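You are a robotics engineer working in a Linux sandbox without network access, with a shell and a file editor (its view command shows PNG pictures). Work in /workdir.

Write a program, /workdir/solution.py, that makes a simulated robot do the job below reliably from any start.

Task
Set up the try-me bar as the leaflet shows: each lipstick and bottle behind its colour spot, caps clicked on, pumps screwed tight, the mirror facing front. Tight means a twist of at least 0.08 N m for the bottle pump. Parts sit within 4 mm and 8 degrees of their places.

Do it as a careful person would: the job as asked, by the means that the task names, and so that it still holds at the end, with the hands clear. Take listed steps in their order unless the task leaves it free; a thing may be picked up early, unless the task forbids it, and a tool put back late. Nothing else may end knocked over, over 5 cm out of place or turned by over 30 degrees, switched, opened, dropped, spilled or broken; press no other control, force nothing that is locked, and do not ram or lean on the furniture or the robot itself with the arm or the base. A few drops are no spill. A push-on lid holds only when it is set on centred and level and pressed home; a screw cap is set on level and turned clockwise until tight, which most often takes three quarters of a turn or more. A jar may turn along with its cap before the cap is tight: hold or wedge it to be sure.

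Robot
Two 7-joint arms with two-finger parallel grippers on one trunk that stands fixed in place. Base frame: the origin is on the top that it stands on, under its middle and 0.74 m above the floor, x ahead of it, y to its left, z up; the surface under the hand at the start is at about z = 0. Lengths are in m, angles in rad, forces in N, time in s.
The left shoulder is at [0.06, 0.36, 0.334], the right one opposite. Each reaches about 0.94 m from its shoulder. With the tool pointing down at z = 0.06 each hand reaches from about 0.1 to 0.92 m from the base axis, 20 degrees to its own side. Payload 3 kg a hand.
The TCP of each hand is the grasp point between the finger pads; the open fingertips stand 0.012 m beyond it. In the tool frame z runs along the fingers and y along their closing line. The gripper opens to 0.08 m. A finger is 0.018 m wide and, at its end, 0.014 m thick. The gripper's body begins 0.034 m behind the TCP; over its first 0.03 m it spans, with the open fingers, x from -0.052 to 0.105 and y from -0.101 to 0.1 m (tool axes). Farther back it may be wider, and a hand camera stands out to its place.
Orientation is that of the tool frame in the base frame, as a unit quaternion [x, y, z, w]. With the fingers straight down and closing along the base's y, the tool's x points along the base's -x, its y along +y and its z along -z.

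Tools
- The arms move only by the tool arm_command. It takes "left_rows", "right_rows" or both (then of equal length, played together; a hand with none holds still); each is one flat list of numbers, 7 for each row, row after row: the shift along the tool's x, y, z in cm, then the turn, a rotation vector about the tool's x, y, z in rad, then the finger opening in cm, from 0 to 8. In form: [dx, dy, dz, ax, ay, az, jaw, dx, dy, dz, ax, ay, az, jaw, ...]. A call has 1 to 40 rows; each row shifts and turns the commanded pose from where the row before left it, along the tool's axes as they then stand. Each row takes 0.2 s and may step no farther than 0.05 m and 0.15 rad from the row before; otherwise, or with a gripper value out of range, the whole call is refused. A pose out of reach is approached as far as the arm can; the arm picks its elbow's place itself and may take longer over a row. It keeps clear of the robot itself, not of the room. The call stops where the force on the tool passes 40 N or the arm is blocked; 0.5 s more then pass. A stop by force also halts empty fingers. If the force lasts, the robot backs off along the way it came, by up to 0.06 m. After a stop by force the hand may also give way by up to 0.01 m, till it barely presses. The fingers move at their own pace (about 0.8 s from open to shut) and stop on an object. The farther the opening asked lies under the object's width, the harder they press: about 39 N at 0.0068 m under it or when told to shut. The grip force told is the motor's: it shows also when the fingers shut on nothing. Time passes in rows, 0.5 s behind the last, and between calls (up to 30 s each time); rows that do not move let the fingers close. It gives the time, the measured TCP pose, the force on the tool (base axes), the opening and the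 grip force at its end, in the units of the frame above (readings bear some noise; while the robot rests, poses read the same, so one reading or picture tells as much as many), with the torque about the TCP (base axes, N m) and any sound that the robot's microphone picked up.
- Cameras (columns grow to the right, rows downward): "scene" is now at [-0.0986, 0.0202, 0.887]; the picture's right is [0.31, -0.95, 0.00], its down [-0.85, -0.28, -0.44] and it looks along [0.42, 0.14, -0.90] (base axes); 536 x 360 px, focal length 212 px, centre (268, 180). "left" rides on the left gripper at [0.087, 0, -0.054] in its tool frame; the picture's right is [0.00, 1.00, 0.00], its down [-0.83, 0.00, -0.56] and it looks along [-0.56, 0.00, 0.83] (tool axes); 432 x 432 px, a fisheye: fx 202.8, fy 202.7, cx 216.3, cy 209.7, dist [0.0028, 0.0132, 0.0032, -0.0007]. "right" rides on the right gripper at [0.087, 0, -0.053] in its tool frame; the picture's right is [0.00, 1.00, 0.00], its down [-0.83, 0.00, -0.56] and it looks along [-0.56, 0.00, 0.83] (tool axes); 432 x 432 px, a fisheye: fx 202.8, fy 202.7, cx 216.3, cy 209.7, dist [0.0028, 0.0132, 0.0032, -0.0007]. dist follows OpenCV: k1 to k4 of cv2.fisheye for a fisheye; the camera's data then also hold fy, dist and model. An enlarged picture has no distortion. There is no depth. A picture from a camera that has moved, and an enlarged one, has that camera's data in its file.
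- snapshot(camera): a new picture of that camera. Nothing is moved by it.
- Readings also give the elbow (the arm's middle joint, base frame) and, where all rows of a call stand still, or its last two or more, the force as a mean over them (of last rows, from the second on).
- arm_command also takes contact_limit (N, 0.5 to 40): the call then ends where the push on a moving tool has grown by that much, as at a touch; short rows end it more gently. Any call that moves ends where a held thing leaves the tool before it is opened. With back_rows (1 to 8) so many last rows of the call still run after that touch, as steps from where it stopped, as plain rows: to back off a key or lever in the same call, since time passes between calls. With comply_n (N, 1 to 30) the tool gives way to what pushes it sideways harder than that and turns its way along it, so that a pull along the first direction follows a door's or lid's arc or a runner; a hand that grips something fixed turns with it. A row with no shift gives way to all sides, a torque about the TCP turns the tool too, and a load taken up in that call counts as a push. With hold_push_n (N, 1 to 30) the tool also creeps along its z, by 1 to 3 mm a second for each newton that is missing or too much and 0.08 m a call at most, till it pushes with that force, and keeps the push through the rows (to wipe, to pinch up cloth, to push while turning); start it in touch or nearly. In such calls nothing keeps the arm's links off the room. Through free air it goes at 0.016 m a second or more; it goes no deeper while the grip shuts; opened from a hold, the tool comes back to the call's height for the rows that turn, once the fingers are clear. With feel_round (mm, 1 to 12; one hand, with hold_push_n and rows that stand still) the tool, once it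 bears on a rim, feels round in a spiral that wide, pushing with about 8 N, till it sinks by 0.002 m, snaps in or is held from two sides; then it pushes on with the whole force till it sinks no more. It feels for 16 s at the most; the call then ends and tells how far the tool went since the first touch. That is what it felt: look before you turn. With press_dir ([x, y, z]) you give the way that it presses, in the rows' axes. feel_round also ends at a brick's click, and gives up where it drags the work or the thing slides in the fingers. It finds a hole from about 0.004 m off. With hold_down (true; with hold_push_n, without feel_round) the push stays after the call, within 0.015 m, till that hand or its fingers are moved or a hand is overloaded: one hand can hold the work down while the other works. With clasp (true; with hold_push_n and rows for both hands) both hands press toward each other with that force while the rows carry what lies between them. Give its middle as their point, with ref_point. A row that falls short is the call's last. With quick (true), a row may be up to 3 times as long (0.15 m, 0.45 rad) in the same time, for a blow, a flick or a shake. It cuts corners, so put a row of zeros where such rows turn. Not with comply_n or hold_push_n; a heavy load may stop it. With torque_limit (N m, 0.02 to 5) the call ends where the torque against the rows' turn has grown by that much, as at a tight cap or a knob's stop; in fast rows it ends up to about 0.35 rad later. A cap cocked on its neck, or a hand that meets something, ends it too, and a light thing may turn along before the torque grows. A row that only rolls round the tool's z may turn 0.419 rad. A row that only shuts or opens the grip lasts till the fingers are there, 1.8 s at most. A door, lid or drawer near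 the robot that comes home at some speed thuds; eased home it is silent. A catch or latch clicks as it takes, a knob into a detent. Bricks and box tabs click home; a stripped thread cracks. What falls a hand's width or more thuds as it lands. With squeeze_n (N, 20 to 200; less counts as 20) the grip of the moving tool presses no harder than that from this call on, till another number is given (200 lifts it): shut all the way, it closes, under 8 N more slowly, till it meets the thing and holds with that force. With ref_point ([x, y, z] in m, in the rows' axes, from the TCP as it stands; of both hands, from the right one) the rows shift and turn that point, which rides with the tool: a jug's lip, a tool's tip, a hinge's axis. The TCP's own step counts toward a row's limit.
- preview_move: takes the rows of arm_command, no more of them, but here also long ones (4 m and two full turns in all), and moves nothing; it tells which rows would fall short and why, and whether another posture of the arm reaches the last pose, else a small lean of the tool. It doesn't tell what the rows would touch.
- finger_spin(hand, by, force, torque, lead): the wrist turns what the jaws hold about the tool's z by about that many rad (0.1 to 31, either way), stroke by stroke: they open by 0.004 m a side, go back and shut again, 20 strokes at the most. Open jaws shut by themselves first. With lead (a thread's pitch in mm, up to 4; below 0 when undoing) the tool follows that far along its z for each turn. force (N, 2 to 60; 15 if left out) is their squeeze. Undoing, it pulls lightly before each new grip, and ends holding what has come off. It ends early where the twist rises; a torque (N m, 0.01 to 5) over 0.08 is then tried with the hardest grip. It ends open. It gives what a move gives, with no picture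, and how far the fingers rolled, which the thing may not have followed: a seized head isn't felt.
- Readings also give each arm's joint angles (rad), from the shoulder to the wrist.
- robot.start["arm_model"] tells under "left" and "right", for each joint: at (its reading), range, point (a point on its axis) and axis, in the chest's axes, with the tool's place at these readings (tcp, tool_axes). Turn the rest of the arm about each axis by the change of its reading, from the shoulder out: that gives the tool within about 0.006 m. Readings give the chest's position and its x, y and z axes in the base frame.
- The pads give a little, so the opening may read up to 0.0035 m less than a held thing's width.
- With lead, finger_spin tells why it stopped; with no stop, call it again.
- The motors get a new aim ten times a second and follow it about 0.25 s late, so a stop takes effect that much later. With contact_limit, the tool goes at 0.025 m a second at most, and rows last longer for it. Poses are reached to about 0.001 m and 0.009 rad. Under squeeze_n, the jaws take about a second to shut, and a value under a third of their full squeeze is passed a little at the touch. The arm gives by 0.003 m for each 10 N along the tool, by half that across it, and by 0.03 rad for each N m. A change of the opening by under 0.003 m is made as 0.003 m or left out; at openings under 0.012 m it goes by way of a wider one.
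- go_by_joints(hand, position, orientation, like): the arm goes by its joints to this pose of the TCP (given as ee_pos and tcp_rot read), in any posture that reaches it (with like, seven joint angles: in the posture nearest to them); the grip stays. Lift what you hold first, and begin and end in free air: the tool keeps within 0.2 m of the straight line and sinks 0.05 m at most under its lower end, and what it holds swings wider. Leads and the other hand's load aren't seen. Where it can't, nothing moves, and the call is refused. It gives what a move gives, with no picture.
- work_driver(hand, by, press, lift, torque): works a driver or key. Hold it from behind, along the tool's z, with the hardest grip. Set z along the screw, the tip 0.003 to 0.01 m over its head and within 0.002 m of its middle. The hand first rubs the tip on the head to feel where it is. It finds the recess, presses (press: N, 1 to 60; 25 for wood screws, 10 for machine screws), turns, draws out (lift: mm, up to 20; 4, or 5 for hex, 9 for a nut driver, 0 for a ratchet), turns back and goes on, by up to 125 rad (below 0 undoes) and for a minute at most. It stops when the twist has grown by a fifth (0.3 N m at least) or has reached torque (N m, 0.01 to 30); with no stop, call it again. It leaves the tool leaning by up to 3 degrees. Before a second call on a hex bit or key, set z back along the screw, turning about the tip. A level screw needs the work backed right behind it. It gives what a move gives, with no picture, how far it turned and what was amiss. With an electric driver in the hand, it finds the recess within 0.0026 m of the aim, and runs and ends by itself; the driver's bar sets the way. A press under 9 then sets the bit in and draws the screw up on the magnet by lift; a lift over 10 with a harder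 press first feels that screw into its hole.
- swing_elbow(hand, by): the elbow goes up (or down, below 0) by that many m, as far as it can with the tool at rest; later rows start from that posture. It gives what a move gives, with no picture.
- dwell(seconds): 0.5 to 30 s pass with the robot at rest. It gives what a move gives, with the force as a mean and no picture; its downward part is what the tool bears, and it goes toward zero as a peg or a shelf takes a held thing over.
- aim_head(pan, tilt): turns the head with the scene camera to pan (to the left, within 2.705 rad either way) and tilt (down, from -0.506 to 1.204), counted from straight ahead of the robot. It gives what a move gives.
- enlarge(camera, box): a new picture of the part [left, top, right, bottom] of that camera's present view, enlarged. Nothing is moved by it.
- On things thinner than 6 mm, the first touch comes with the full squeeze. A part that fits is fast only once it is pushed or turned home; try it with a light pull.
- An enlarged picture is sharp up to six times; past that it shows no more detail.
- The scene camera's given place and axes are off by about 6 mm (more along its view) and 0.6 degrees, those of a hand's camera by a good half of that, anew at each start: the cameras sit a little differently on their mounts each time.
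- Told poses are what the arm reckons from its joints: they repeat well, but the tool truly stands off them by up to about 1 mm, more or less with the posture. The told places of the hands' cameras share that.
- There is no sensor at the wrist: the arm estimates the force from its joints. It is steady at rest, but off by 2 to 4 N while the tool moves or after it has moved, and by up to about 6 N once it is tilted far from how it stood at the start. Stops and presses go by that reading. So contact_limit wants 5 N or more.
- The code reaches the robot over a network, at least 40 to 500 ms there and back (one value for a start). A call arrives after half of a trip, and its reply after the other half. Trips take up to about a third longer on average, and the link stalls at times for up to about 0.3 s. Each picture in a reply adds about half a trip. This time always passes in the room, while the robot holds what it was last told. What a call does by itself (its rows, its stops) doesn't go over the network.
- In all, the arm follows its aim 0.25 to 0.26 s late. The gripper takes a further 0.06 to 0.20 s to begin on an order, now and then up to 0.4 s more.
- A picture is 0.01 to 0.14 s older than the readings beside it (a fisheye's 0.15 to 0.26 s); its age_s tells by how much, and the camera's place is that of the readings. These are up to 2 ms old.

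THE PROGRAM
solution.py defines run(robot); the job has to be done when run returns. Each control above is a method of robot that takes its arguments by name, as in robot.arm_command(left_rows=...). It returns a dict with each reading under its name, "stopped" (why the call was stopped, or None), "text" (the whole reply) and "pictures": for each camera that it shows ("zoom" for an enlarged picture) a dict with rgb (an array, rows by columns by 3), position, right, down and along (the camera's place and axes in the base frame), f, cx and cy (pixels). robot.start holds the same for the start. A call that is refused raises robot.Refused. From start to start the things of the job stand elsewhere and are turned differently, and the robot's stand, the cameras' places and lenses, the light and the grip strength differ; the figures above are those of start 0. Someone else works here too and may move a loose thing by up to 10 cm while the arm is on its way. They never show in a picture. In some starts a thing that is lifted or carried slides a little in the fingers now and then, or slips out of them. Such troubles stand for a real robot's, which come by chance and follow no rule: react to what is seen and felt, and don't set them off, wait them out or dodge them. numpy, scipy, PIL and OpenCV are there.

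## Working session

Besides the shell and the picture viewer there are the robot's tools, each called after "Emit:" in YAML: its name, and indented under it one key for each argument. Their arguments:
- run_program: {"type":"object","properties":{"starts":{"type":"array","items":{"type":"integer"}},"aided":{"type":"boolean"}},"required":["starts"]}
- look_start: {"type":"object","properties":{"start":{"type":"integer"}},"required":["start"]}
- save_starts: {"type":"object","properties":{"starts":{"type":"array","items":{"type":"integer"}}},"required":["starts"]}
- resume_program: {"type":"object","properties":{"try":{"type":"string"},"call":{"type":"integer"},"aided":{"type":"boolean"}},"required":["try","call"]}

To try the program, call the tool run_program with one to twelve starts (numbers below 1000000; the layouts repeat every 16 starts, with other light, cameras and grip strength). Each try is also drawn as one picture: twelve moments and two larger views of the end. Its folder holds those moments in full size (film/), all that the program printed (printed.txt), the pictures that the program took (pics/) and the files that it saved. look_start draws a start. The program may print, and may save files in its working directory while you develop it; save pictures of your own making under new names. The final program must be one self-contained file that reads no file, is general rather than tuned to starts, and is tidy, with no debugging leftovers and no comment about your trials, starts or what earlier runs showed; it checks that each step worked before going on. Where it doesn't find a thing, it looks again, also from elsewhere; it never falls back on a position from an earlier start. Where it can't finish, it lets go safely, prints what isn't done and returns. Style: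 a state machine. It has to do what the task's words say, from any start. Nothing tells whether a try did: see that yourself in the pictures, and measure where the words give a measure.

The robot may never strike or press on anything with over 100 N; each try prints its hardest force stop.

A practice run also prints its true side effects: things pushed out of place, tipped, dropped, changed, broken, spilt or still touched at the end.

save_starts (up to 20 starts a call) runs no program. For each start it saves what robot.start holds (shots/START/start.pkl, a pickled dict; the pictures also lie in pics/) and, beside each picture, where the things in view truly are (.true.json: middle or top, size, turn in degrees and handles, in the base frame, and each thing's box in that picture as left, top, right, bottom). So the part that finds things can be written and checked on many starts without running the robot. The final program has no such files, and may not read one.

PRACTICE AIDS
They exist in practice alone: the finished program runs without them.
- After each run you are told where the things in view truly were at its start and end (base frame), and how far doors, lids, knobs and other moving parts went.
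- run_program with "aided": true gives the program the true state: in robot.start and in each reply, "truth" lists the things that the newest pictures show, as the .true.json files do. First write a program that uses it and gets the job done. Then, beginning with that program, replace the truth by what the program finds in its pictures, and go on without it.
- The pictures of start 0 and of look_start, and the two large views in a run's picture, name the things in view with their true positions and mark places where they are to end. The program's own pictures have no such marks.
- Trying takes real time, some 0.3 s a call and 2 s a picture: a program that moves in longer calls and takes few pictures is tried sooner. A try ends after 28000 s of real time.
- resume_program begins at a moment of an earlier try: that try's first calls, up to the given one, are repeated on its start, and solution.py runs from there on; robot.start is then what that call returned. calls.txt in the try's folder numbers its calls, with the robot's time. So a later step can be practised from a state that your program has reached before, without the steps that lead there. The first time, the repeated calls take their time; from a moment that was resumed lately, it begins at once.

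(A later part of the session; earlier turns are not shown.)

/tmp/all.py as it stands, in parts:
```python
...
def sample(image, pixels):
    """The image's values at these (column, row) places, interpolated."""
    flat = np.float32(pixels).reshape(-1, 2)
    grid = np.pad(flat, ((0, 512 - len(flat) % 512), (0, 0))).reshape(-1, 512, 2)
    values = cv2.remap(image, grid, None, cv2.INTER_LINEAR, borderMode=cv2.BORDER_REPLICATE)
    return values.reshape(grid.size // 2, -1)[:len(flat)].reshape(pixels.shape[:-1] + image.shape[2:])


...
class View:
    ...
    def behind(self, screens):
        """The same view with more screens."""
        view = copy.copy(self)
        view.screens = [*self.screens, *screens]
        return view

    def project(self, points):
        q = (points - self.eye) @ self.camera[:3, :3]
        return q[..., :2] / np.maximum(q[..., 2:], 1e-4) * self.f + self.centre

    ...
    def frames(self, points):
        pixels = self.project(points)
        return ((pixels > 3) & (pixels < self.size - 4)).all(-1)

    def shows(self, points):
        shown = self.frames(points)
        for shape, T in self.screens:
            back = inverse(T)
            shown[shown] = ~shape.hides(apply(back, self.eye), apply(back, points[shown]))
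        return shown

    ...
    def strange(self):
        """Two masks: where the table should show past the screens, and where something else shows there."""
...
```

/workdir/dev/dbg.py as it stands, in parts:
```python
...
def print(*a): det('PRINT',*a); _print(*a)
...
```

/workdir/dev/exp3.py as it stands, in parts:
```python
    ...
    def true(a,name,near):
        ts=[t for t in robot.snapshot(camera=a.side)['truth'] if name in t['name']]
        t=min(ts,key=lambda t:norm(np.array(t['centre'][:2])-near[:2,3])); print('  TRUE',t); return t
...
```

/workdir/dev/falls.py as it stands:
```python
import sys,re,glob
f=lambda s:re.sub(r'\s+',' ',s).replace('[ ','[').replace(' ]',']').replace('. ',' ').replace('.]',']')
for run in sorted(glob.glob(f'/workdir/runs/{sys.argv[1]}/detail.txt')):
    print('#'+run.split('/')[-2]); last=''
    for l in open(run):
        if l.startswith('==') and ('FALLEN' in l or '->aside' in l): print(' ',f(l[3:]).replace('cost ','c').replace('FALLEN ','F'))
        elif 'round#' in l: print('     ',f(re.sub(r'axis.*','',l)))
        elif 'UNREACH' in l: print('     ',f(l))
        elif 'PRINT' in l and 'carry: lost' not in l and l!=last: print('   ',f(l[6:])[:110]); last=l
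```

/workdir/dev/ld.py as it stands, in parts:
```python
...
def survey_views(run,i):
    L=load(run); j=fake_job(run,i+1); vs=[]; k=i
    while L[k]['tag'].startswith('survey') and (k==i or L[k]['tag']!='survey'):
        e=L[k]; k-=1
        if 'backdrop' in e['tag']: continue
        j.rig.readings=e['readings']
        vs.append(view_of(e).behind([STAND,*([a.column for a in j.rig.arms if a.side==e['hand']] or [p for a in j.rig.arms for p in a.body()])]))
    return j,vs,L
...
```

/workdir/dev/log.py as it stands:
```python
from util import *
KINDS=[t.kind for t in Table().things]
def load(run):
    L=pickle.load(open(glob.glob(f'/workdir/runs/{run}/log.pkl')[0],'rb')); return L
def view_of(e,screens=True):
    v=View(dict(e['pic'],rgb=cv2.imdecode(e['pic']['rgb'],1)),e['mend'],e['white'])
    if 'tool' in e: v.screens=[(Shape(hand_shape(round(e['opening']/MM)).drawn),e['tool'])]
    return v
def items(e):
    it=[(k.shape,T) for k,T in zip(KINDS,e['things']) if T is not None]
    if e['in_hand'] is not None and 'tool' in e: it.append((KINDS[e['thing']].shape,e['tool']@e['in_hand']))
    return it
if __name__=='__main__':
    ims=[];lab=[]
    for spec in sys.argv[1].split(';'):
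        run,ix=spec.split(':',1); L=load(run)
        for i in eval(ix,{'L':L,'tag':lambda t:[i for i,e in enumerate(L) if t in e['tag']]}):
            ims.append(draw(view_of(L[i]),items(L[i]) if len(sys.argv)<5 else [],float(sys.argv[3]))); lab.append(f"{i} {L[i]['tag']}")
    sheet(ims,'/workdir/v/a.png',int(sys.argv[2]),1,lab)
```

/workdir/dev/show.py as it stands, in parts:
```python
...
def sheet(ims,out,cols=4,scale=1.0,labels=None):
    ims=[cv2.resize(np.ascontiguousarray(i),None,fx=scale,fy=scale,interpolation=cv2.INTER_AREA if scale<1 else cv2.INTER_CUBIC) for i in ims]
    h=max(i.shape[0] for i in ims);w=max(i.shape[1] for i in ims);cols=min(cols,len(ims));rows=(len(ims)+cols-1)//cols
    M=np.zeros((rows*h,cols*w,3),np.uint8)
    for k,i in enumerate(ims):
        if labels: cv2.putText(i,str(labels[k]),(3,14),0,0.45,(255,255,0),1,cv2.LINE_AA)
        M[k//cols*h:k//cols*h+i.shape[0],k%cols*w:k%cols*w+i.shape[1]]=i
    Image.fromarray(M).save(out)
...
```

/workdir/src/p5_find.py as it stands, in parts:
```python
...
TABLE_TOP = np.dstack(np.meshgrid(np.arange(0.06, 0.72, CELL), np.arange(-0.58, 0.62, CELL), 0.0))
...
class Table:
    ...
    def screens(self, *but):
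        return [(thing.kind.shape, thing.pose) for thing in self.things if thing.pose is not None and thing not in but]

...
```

```bash
cd /workdir; python3 dev/falls.py "036_start8[259]" | cut -c1-140 | sed 's/cpu [0-9.]* //' | grep -v -E "like 0\.(0|1)"; python3 dev/falls.py "036_start91" | cut -c1-140 | sed 's/cpu [0-9.]* //'| grep -v -E "like 0\.(0|1)"
```

```text
#036_start82
  t=216.3 swab pot->aside left c16.6 h51 tilt-0 w36 at [511 -233] 
    DROP swab pot row gap swa.pot[460 83 18]/90 
       round#48+4 swab pot lead [449 55 28] like 0.57 at [461 81.9 18.1] lean 90 
  t=379.9 swab pot->drag left c50.3 h29 tilt2 w36 at [462 121] F90 lean 0/0 to [456 -103 18] 
       round#54+4 swab pot lead [454 -142 18] like 0.63 at [457.2 -140.4 18.1] lean 90 
  t=438.8 swab pot->bed right c58.4 h48 tilt90 w36 at [458 -101] F90 lean 0/0 to [590 -225 18] 
       round#61+4 swab pot lead [550 -224 18] like 0.79 at [553.1 -223 18.1] lean 90 
  t=513.7 swab pot->aside left c32.0 h48 tilt58 w36 at [593 -223] F90 lean 32/58 to [390 530 0] 
       UNREACHABLE left [0.45 -0.68 1.43] rows 22 
       UNREACHABLE left [0.66 -1.27 -1.5] rows 12 
       UNREACHABLE left [0.45 -0.68 1.43] rows 17 
       UNREACHABLE left [0.66 -1.27 1.64] rows 10 
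    carry: the left hand has lost what it held 
       UNREACHABLE right [0.4 0.82 -1.64] rows 17 
       UNREACHABLE right [0.71 1.26 -0.5] rows 10 
       UNREACHABLE right [0.4 0.82 -1.64] rows 24 
       UNREACHABLE right [0.71 1.26 2.65] rows 13 
    carry: the right hand has lost what it held 
    DROP ruby lipstick row front rub.lip[330 -17 42]/90 
       round#165+4 ruby lipstick lead [359 -14 40] like 0.57 at [332 -16.8 41.6] lean 90 
  t=1350.1 ruby lipstick->bed left c75.4 h14 tilt58 w20 at [297 -20] F90 lean 32/32 to [398 499 10] 
       round#172+4 ruby lipstick lead [380 530 9] like 0.70 at [384.8 529.6 9.6] lean 90 
  t=1422.5 ruby lipstick->aside left c39.8 h31 tilt58 w20 at [402 499] F90 lean 32/58 to [380 530 0] 
    approach: the ruby lipstick is no longer where it was 
       round#194+4 ruby lipstick lead [379 545 10] like 0.68 at [382.4 572.3 9.6] lean 90 
  t=1586.8 ruby lipstick->aside left c39.9 h31 tilt58 w20 at [381 537] F90 lean 32/58 to [380 530 0] 
    choose: the petal lipstick is not in sight, or not in reach 
    DROP cap row base lip.cap[200 -117 11]/90 
       round#256+4 cap lead [209 -104 10] like 0.53 at [201.1 -117.9 10.5] lean 90 
  t=2042.8 cap->bed left c72.0 h32 tilt-58 w20 at [219 -107] F90 lean 32/32 to [550 380 11] 
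       round#263+4 cap lead [550 400 10] like 0.51 at [576.1 401.3 10.5] lean 90 
  t=2133.1 cap->aside left c36.7 h32 tilt58 w20 at [576 381] F90 lean 32/58 to [395 530 0] 
    reach: the cap is not where it should be 
       round#289+4 cap lead [333 513 20] like 0.62 at [334.5 513.8 20.4] lean 0 
    DROP cap row front lip.cap[268 -70 11]/90 
       round#309+4 cap lead [274 -84 22] like 0.52 at [269.4 -69.5 10.5] lean 90 
  t=2484.2 cap->drag right c41.4 h31 tilt-6 w20 at [278 -88] F90 lean 0/0 to [253 -57 10] 
       round#315+4 cap lead [244 -38 10] like 0.58 at [243.9 -45.5 10.5] lean 90 
  t=2555.1 cap->drag right c22.7 h20 tilt39 w20 at [252 -64] F90 lean 0/0 to [238 -84 10] 
       round#321+4 cap lead [229 -64 10] like 0.55 at [224.4 -63.3 9.1] lean 93 
  t=2651.7 cap->bed left c66.6 h16 tilt74 w20 at [233 -82] F93 lean 19/16 to [550 380 11] 
       round#329+4 cap lead [550 400 10] like 0.51 at [532.1 405 10.5] lean 90 
  t=2732.7 cap->aside left c39.7 h32 tilt58 w20 at [532 385] F90 lean 32/58 to [410 530 0] 
    Not done: pump of the buff bottle, pump of the pecan bottle 
#036_start85
  t=154.9 ruby lipstick->aside left c2.3 h41 tilt-0 w20 at [364 247] 
    DROP ruby lipstick row end rub.lip[358 -140 10]/90 
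       round#41+4 ruby lipstick lead [349 -154 16] like 0.61 at [359.6 -139.6 9.6] lean 90 
  t=310.1 swab pot->aside right c64.4 h51 tilt-0 w36 at [405 -149] 
    DROP swab pot row end rub.lip[358 -140 10]/90 swa.pot[301 342 18]/90 
    examine: the right arm did not get there (out of reach) 
    examine: the swab pot is not in sight 
  t=1712.6 ruby lipstick->aside left c41.0 h31 tilt58 w20 at [339 -169] F90 lean 32/58 to [365 530 0] 
  t=1764.2 petal lipstick->aside left c7.5 h41 tilt-0 w20 at [444 160] 
    DROP pecan bottle row wall pec.bot[576 476 18]/90 swa.pot[301 342 18]/90 
       round#259+4 pecan bottle lead [579 460 40] like 0.73 at [577.1 475.8 18] lean 90 
  t=2060.7 pecan bottle->bed left c58.1 h46 tilt74 w36 at [599 447] F90 lean 16/16 to [541 512 18] 
       round#282+4 pecan bottle lead [510 530 18] like 0.57 at [510.9 529.7 18] lean 90 
  t=2120.9 pecan bottle->aside left c30.8 h46 tilt58 w36 at [542 512] F90 lean 32/58 to [510 530 0] 
    choose: the swab pot is not in sight, or not in reach 
    examine: the right arm did not get there (stopped in row 16 (right hand): the force on the tool passed its lim
    choose: the swab pot is not in sight, or not in reach 
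       UNREACHABLE right [0.5 1.17 -2.04] rows 20 
       UNREACHABLE right [0.66 1.26 0.87] rows 11 
       UNREACHABLE right [0.38 1.06 -1.94] rows 18 
       UNREACHABLE right [0.74 1.25 -0.41] rows 10 
  t=3133.9 ruby lipstick->aside left c15.2 h41 tilt-0 w20 at [365 529] 
  t=3234.3 coral lipstick->aside left c27.8 h41 tilt36 w20 at [218 280] 
    choose: the plum lipstick is not in sight, or not in reach 
  t=3612.1 capped petal lipstick->capped petal lipstick right c9.0 h32 tilt-0 w20 at [295 33] F0 lean 0/0 to [295 33 52] 
    Not done: pump of the buff bottle, pump of the pecan bottle, swab pot, plum lipstick, cap of the ruby lipstick
#036_start89
       UNREACHABLE left [0.47 -0.67 1.08] rows 23 
       UNREACHABLE left [0.66 -1.23 -2.23] rows 13 
       UNREACHABLE left [0.47 -0.67 1.08] rows 17 
       UNREACHABLE left [0.66 -1.23 0.91] rows 10 
    DROP plum lipstick row front plu.lip[312 144 10]/90 
       round#89+4 plum lipstick lead [294 140 16] like 0.63 at [312.1 144.5 9.6] lean 90 
  t=759.0 plum lipstick->bed left c69.8 h14 tilt90 w20 at [278 136] F90 lean 0/0 to [571 382 10] 
       round#96+4 plum lipstick lead [540 400 9] like 0.59 at [540.7 399 9.6] lean 90 
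  t=833.3 plum lipstick->aside left c37.7 h31 tilt58 w20 at [572 382] F90 lean 32/58 to [525 530 0] 
    DROP coral lipstick row front cor.lip[265 59 10]/90 
       round#126+4 coral lipstick lead [254 50 16] like 0.65 at [265.2 59.1 9.6] lean 90 
  t=1103.2 coral lipstick->drag left c20.9 h18 tilt40 w20 at [236 39] F90 lean 0/0 to [225 69 10] 
       round#132+4 coral lipstick lead [254 89 9] like 0.59 at [255 89.1 9.6] lean 90 
  t=1171.4 coral lipstick->bed left c64.3 h31 tilt90 w20 at [226 69] F90 lean 0/0 to [571 382 10] 
       round#139+4 coral lipstick lead [540 400 9] like 0.62 at [540.2 399 9.6] lean 90 
  t=1240.7 coral lipstick->aside left c39.5 h31 tilt58 w20 at [571 381] F90 lean 32/58 to [525 530 0] 
  t=1340.7 ruby lipstick->aside left c34.0 h41 tilt48 w20 at [463 182] 
    DROP ruby lipstick row front rub.lip[230 46 10]/90 lip.cap[179 22 11]/90 
       round#168+4 ruby lipstick lead [249 45 16] like 0.53 at [229.5 46.5 9.6] lean 90 
       round#172+4 cap lead [194 35 4] like 0.50 at [178.6 21.4 10.5] lean 90 
  t=1520.2 ruby lipstick->bed left c64.2 h31 tilt90 w20 at [265 44] F90 lean 0/0 to [392 199 10] 
    reach: the ruby lipstick is not where it should be 
       round#191+4 ruby lipstick lead [269 105 10] like 0.62 at [245 107.5 9.6] lean 90 
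  t=1657.2 ruby lipstick->bed left c64.6 h31 tilt90 w20 at [280 104] F90 lean 0/0 to [392 199 10] 
    carry: the left hand has lost what it held 
       round#211+4 ruby lipstick lead [409 155 16] like 0.57 at [425.6 164.1 9.6] lean 90 
  t=1801.9 ruby lipstick->aside left c48.4 h31 tilt58 w20 at [394 148] F90 lean 32/58 to [410 230 0] 
  t=1859.0 cap->bed left c61.1 h16 tilt74 w20 at [196 32] F90 lean 16/16 to [550 382 11] 
       round#222+4 cap lead [540 400 10] like 0.45 at [540.7 401.3 10.5] lean 90 
  t=1944.3 cap->aside left c31.5 h32 tilt58 w20 at [551 384] F90 lean 32/58 to [540 400 0] 
    DROP cap row base lip.cap[63 123 11]/90 
    examine: the cap is not in sight 
    carry: the left hand has lost what it held 
       round#308+5 cap lead [179 5 4] like 0.39 at [200.6 1.4 10.5] lean 90 
  t=2630.8 cap->cap of the plum lipstick right c74.8 h16 tilt-58 w20 at [181 8] F90 lean 32/58 to [286 -103 52] 
    choose: the cap is not in sight, or not in reach 
    Not done: pump of the buff bottle, pump of the pecan bottle, cap of the petal lipstick 
#036_start91
    DROP pecan bottle row wall 
    DROP buff bottle row gap buf.bot[422 -59 37]/47 
    seat: the buff bottle does not go down into its place 
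    carry: the right hand has lost what it held 
       round#69+5 pecan bottle lead [564 -239 34] like 0.63 at [582.6 -236.2 18] lean 90 
  t=575.9 pecan bottle->drag right c29.0 h31 tilt-9 w36 at [547 -242] F90 lean 0/0 to [542 -290 18] 
       round#76+4 pecan bottle lead [577 -283 18] like 0.65 at [577.4 -284.3 18] lean 90 
  t=646.8 pecan bottle->bed right c62.7 h46 tilt-74 w36 at [542 -290] F90 lean 16/16 to [420 309 18] 
       round#83+4 pecan bottle lead [420 345 18] like 0.49 at [420.4 343.3 18] lean 90 
  t=736.5 pecan bottle->aside left c32.7 h46 tilt58 w36 at [420 307] F90 lean 32/58 to [485 530 0] 
    DROP pump row front bot.pum[194 -111 14]/93 
       round#112+4 pump lead [204 -124 10] like 0.47 at [195.6 -109.2 12.3] lean 90 
  t=977.2 pump->drag left c29.1 h10 tilt-41 w25 at [199 -112] F90 lean 0/0 to [186 -92 12] 
       round#119+5 pump lead [182 -89 12] like 0.51 at [200.5 -102.4 12.3] lean 90 
  t=1058.0 pump->drag left c27.4 h10 tilt67 w25 at [204 -105] F90 lean 0/0 to [172 -81 12] 
    inspect: the pump is not where it was put 
       round#143+4 pump lead [209 -124 16] like 0.42 at [196.2 -114.9 12.3] lean 90 
  t=1218.3 pump->drag left c39.8 h10 tilt-17 w25 at [200 -117] F90 lean 0/0 to [183 -85 12] 
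       round#149+5 pump lead [179 -82 12] like 0.52 at [198.4 -110.7 12.3] lean 90 
  t=1295.8 pump->drag left c43.0 h10 tilt-8 w25 at [203 -112] F90 lean 0/0 to [184 -88 12] 
       round#156+5 pump lead [179 -86 12] like 0.55 at [204.2 -102.9 13.4] lean 93 
  t=1352.5 cap->aside right c68.4 h32 tilt12 w20 at [163 -53] 
  t=1418.1 pump->drag left c40.3 h9 tilt-33 w25 at [208 -104] F93 lean 0/0 to [180 -72 13] 
       round#167+5 pump lead [175 -70 13] like 0.20 at [197.5 -100.6 18.6] lean 78 
       round#185+4 pump lead [219 -104 4] like 0.57 at [204 -104.7 13.2] lean 93 
  t=1595.7 pump->drag left c39.7 h9 tilt39 w25 at [208 -105] F93 lean 0/0 to [211 -83 13] 
       round#191+4 pump lead [206 -82 13] like 0.56 at [206 -106.2 13.2] lean 93 
  t=1653.5 pump->drag left c38.7 h9 tilt57 w25 at [210 -106] F93 lean 0/0 to [211 -82 13] 
       round#197+4 pump lead [207 -82 13] like 0.58 at [208.3 -80.2 13.4] lean 93 
  t=1712.7 pump->drag right c29.4 h8 tilt64 w25 at [213 -81] F93 lean 0/0 to [214 -57 13] 
       round#203+4 pump lead [209 -56 13] like 0.55 at [212.9 -41.5 13.5] lean 93 
  t=1807.3 pump->bed left c59.1 h12 tilt-74 w25 at [217 -42] F93 lean 19/16 to [359 513 12] 
       round#210+4 pump lead [355 515 12] like 0.56 at [354.1 517.5 13.2] lean 93 
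  t=1882.3 pump->pump of the buff bottle left c27.8 h12 tilt-50 w25 at [358 515] F93 lean 43/50 to [382 116 72] 
       UNREACHABLE left [0.44 -0.77 1.49] rows 20 
       UNREACHABLE left [0.61 -1.38 -0.5] rows 11 
       UNREACHABLE left [0.44 -0.77 1.49] rows 18 
       UNREACHABLE left [0.61 -1.38 0.28] rows 10 
       UNREACHABLE left [0.51 -0.67 1.38] rows 17 
       UNREACHABLE left [0.64 -1.26 1.99] rows 10 
    DROP petal lipstick row end pet.lip[307 -181 10]/90 
       round#260+4 petal lipstick lead [329 -169 16] like 0.60 at [308.6 -180.6 9.6] lean 90 
  t=2355.7 petal lipstick->bed left c66.1 h31 tilt-58 w20 at [340 -164] F90 lean 32/32 to [402 314 10] 
       round#267+4 petal lipstick lead [420 345 9] like 0.69 at [421 346.4 9.6] lean 90 
  t=2446.1 petal lipstick->aside left c31.9 h31 tilt58 w20 at [403 316] F90 lean 32/58 to [485 530 0] 
    inspect: the petal lipstick is not where it should be 
       round#288+4 petal lipstick lead [484 530 10] like 0.65 at [486 559 9.6] lean 90 
  t=2607.7 petal lipstick->aside left c32.1 h31 tilt58 w20 at [486 524] F90 lean 32/58 to [485 530 0] 
    reach: the petal lipstick is not where it should be 
       round#310+4 petal lipstick lead [489 550 4] like 0.64 at [486 566.3 9.6] lean 90 
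  t=2782.1 petal lipstick->aside left c32.1 h31 tilt58 w20 at [486 531] F90 lean 32/58 to [485 530 0] 
    Not done: pump of the buff bottle, pump of the pecan bottle 
```

```bash
cd /workdir/dev; cat > cov2.py <<'E'
from pl import *
G=np.dstack(np.meshgrid(np.arange(0,.76,.004),np.arange(-.7,.7,.004),0.))
runs={}
for d in sorted(glob.glob('/workdir/runs/0[23]*/log.pkl')): r=d.split('/')[-2]; runs[int(r.split('start')[1])%16]=r
def one(k):
    run=runs[k]; L=load(run); i=[n for n,e in enumerate(L) if e['tag']=='survey'][0]; n=np.zeros(G.shape[:2]); col=np.zeros(G.shape)
    for e in L[i-13:i+1]:
        if not e['tag'].startswith('survey'): continue
        v=view_of(e); s=v.shows(G); n+=s; col+=s[...,None]*sample(v.rgb,v.project(G))/v.white*200
    im=np.uint8((col/np.maximum(n,1)[...,None]).clip(0,255)); c=np.load(f'/workdir/runs/{run}/clutter.npy')
    for cc,col in ((c,(0,200,0)),(c[c[:,2]>.125],(255,0,0))): im[np.int32((cc[:,1]+.7)/.004)//2*2,np.int32(cc[:,0]/.004)//2*2]=col
    im[int((.53+.7)/.004),::3]=(0,0,255); im[int((-.5+.7)/.004),::3]=(0,0,255)
    return np.ascontiguousarray(im.transpose(1,0,2)[::-1,::-1])
import multiprocessing as mp
cv2.setNumThreads(1); ks=sorted(runs); sheet(mp.Pool(2).map(one,ks),'/workdir/v/a.png',4,1,[f'{k} {runs[k]}' for k in ks])
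E
python3 cov2.py
```

```text
(no output)
```

View /workdir/v/a.png

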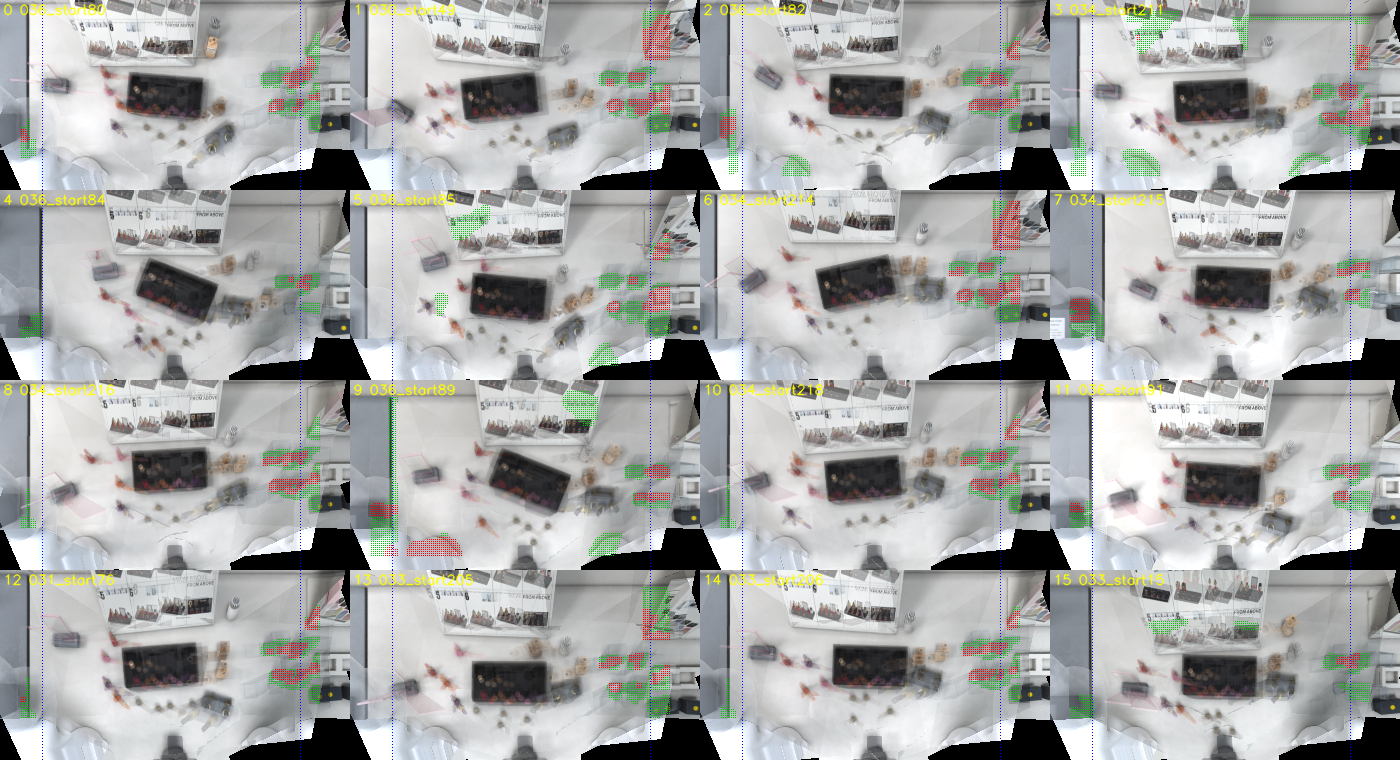

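```bash
cd /workdir; python3 - <<'E'
import json,glob
seen={}
for f in sorted(glob.glob('shots/*/pics/*.true.json')):
    d=json.load(open(f)); d=d if isinstance(d,list) else d.get('things',d); s=int(f.split('/')[1])%16
    for t in d:
        if s in(5,1) and abs(t['centre'][1])>.45 and t['foot_top_z'][1]>.06 and abs(t['centre'][1])<.85 and 'mirror' not in t['name']: seen[s,t['name']]=(t['centre'],t['size'],t.get('yaw'),t['foot_top_z'])
for k,v in seen.items(): print(k,v)
E
cd dev; cat > cov3.py <<'E'
from ld import *
runs={}
for d in sorted(glob.glob('/workdir/runs/0[23]*/log.pkl')): r=d.split('/')[-2]; runs[int(r.split('start')[1])%16]=r
def one(k):
    run=runs[k]; L=load(run); i=[n for n,e in enumerate(L) if e['tag']=='survey'][0]; j,vs,L=survey_views(run,i); out=[]
    for z in (0,.16,.21):
        P=TABLE_TOP+(0,0,z); votes=np.zeros((*P.shape[:-1],2))
        for v in vs: f=v.frames(P); votes[f]+=sample(v.behind(j.table.screens()).strange(),v.project(P[f]))
        out.append(votes[...,1]/(votes[...,0]+.15))
        if not z: n=votes[...,0]; break
    im=np.uint8(np.dstack([out[0]>.5,out[0],n<.5])*255)
    return cv2.resize(np.ascontiguousarray(im.transpose(1,0,2)[::-1,::-1]),None,fx=1.4,fy=1.4,interpolation=0)
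import multiprocessing as mp
cv2.setNumThreads(1); ks=sorted(runs); sheet(mp.Pool(2).map(one,ks),'/workdir/v/a.png',4,1,[f'{k}' for k in ks])
E
python3 cov3.py
```

```text
(no output)
```

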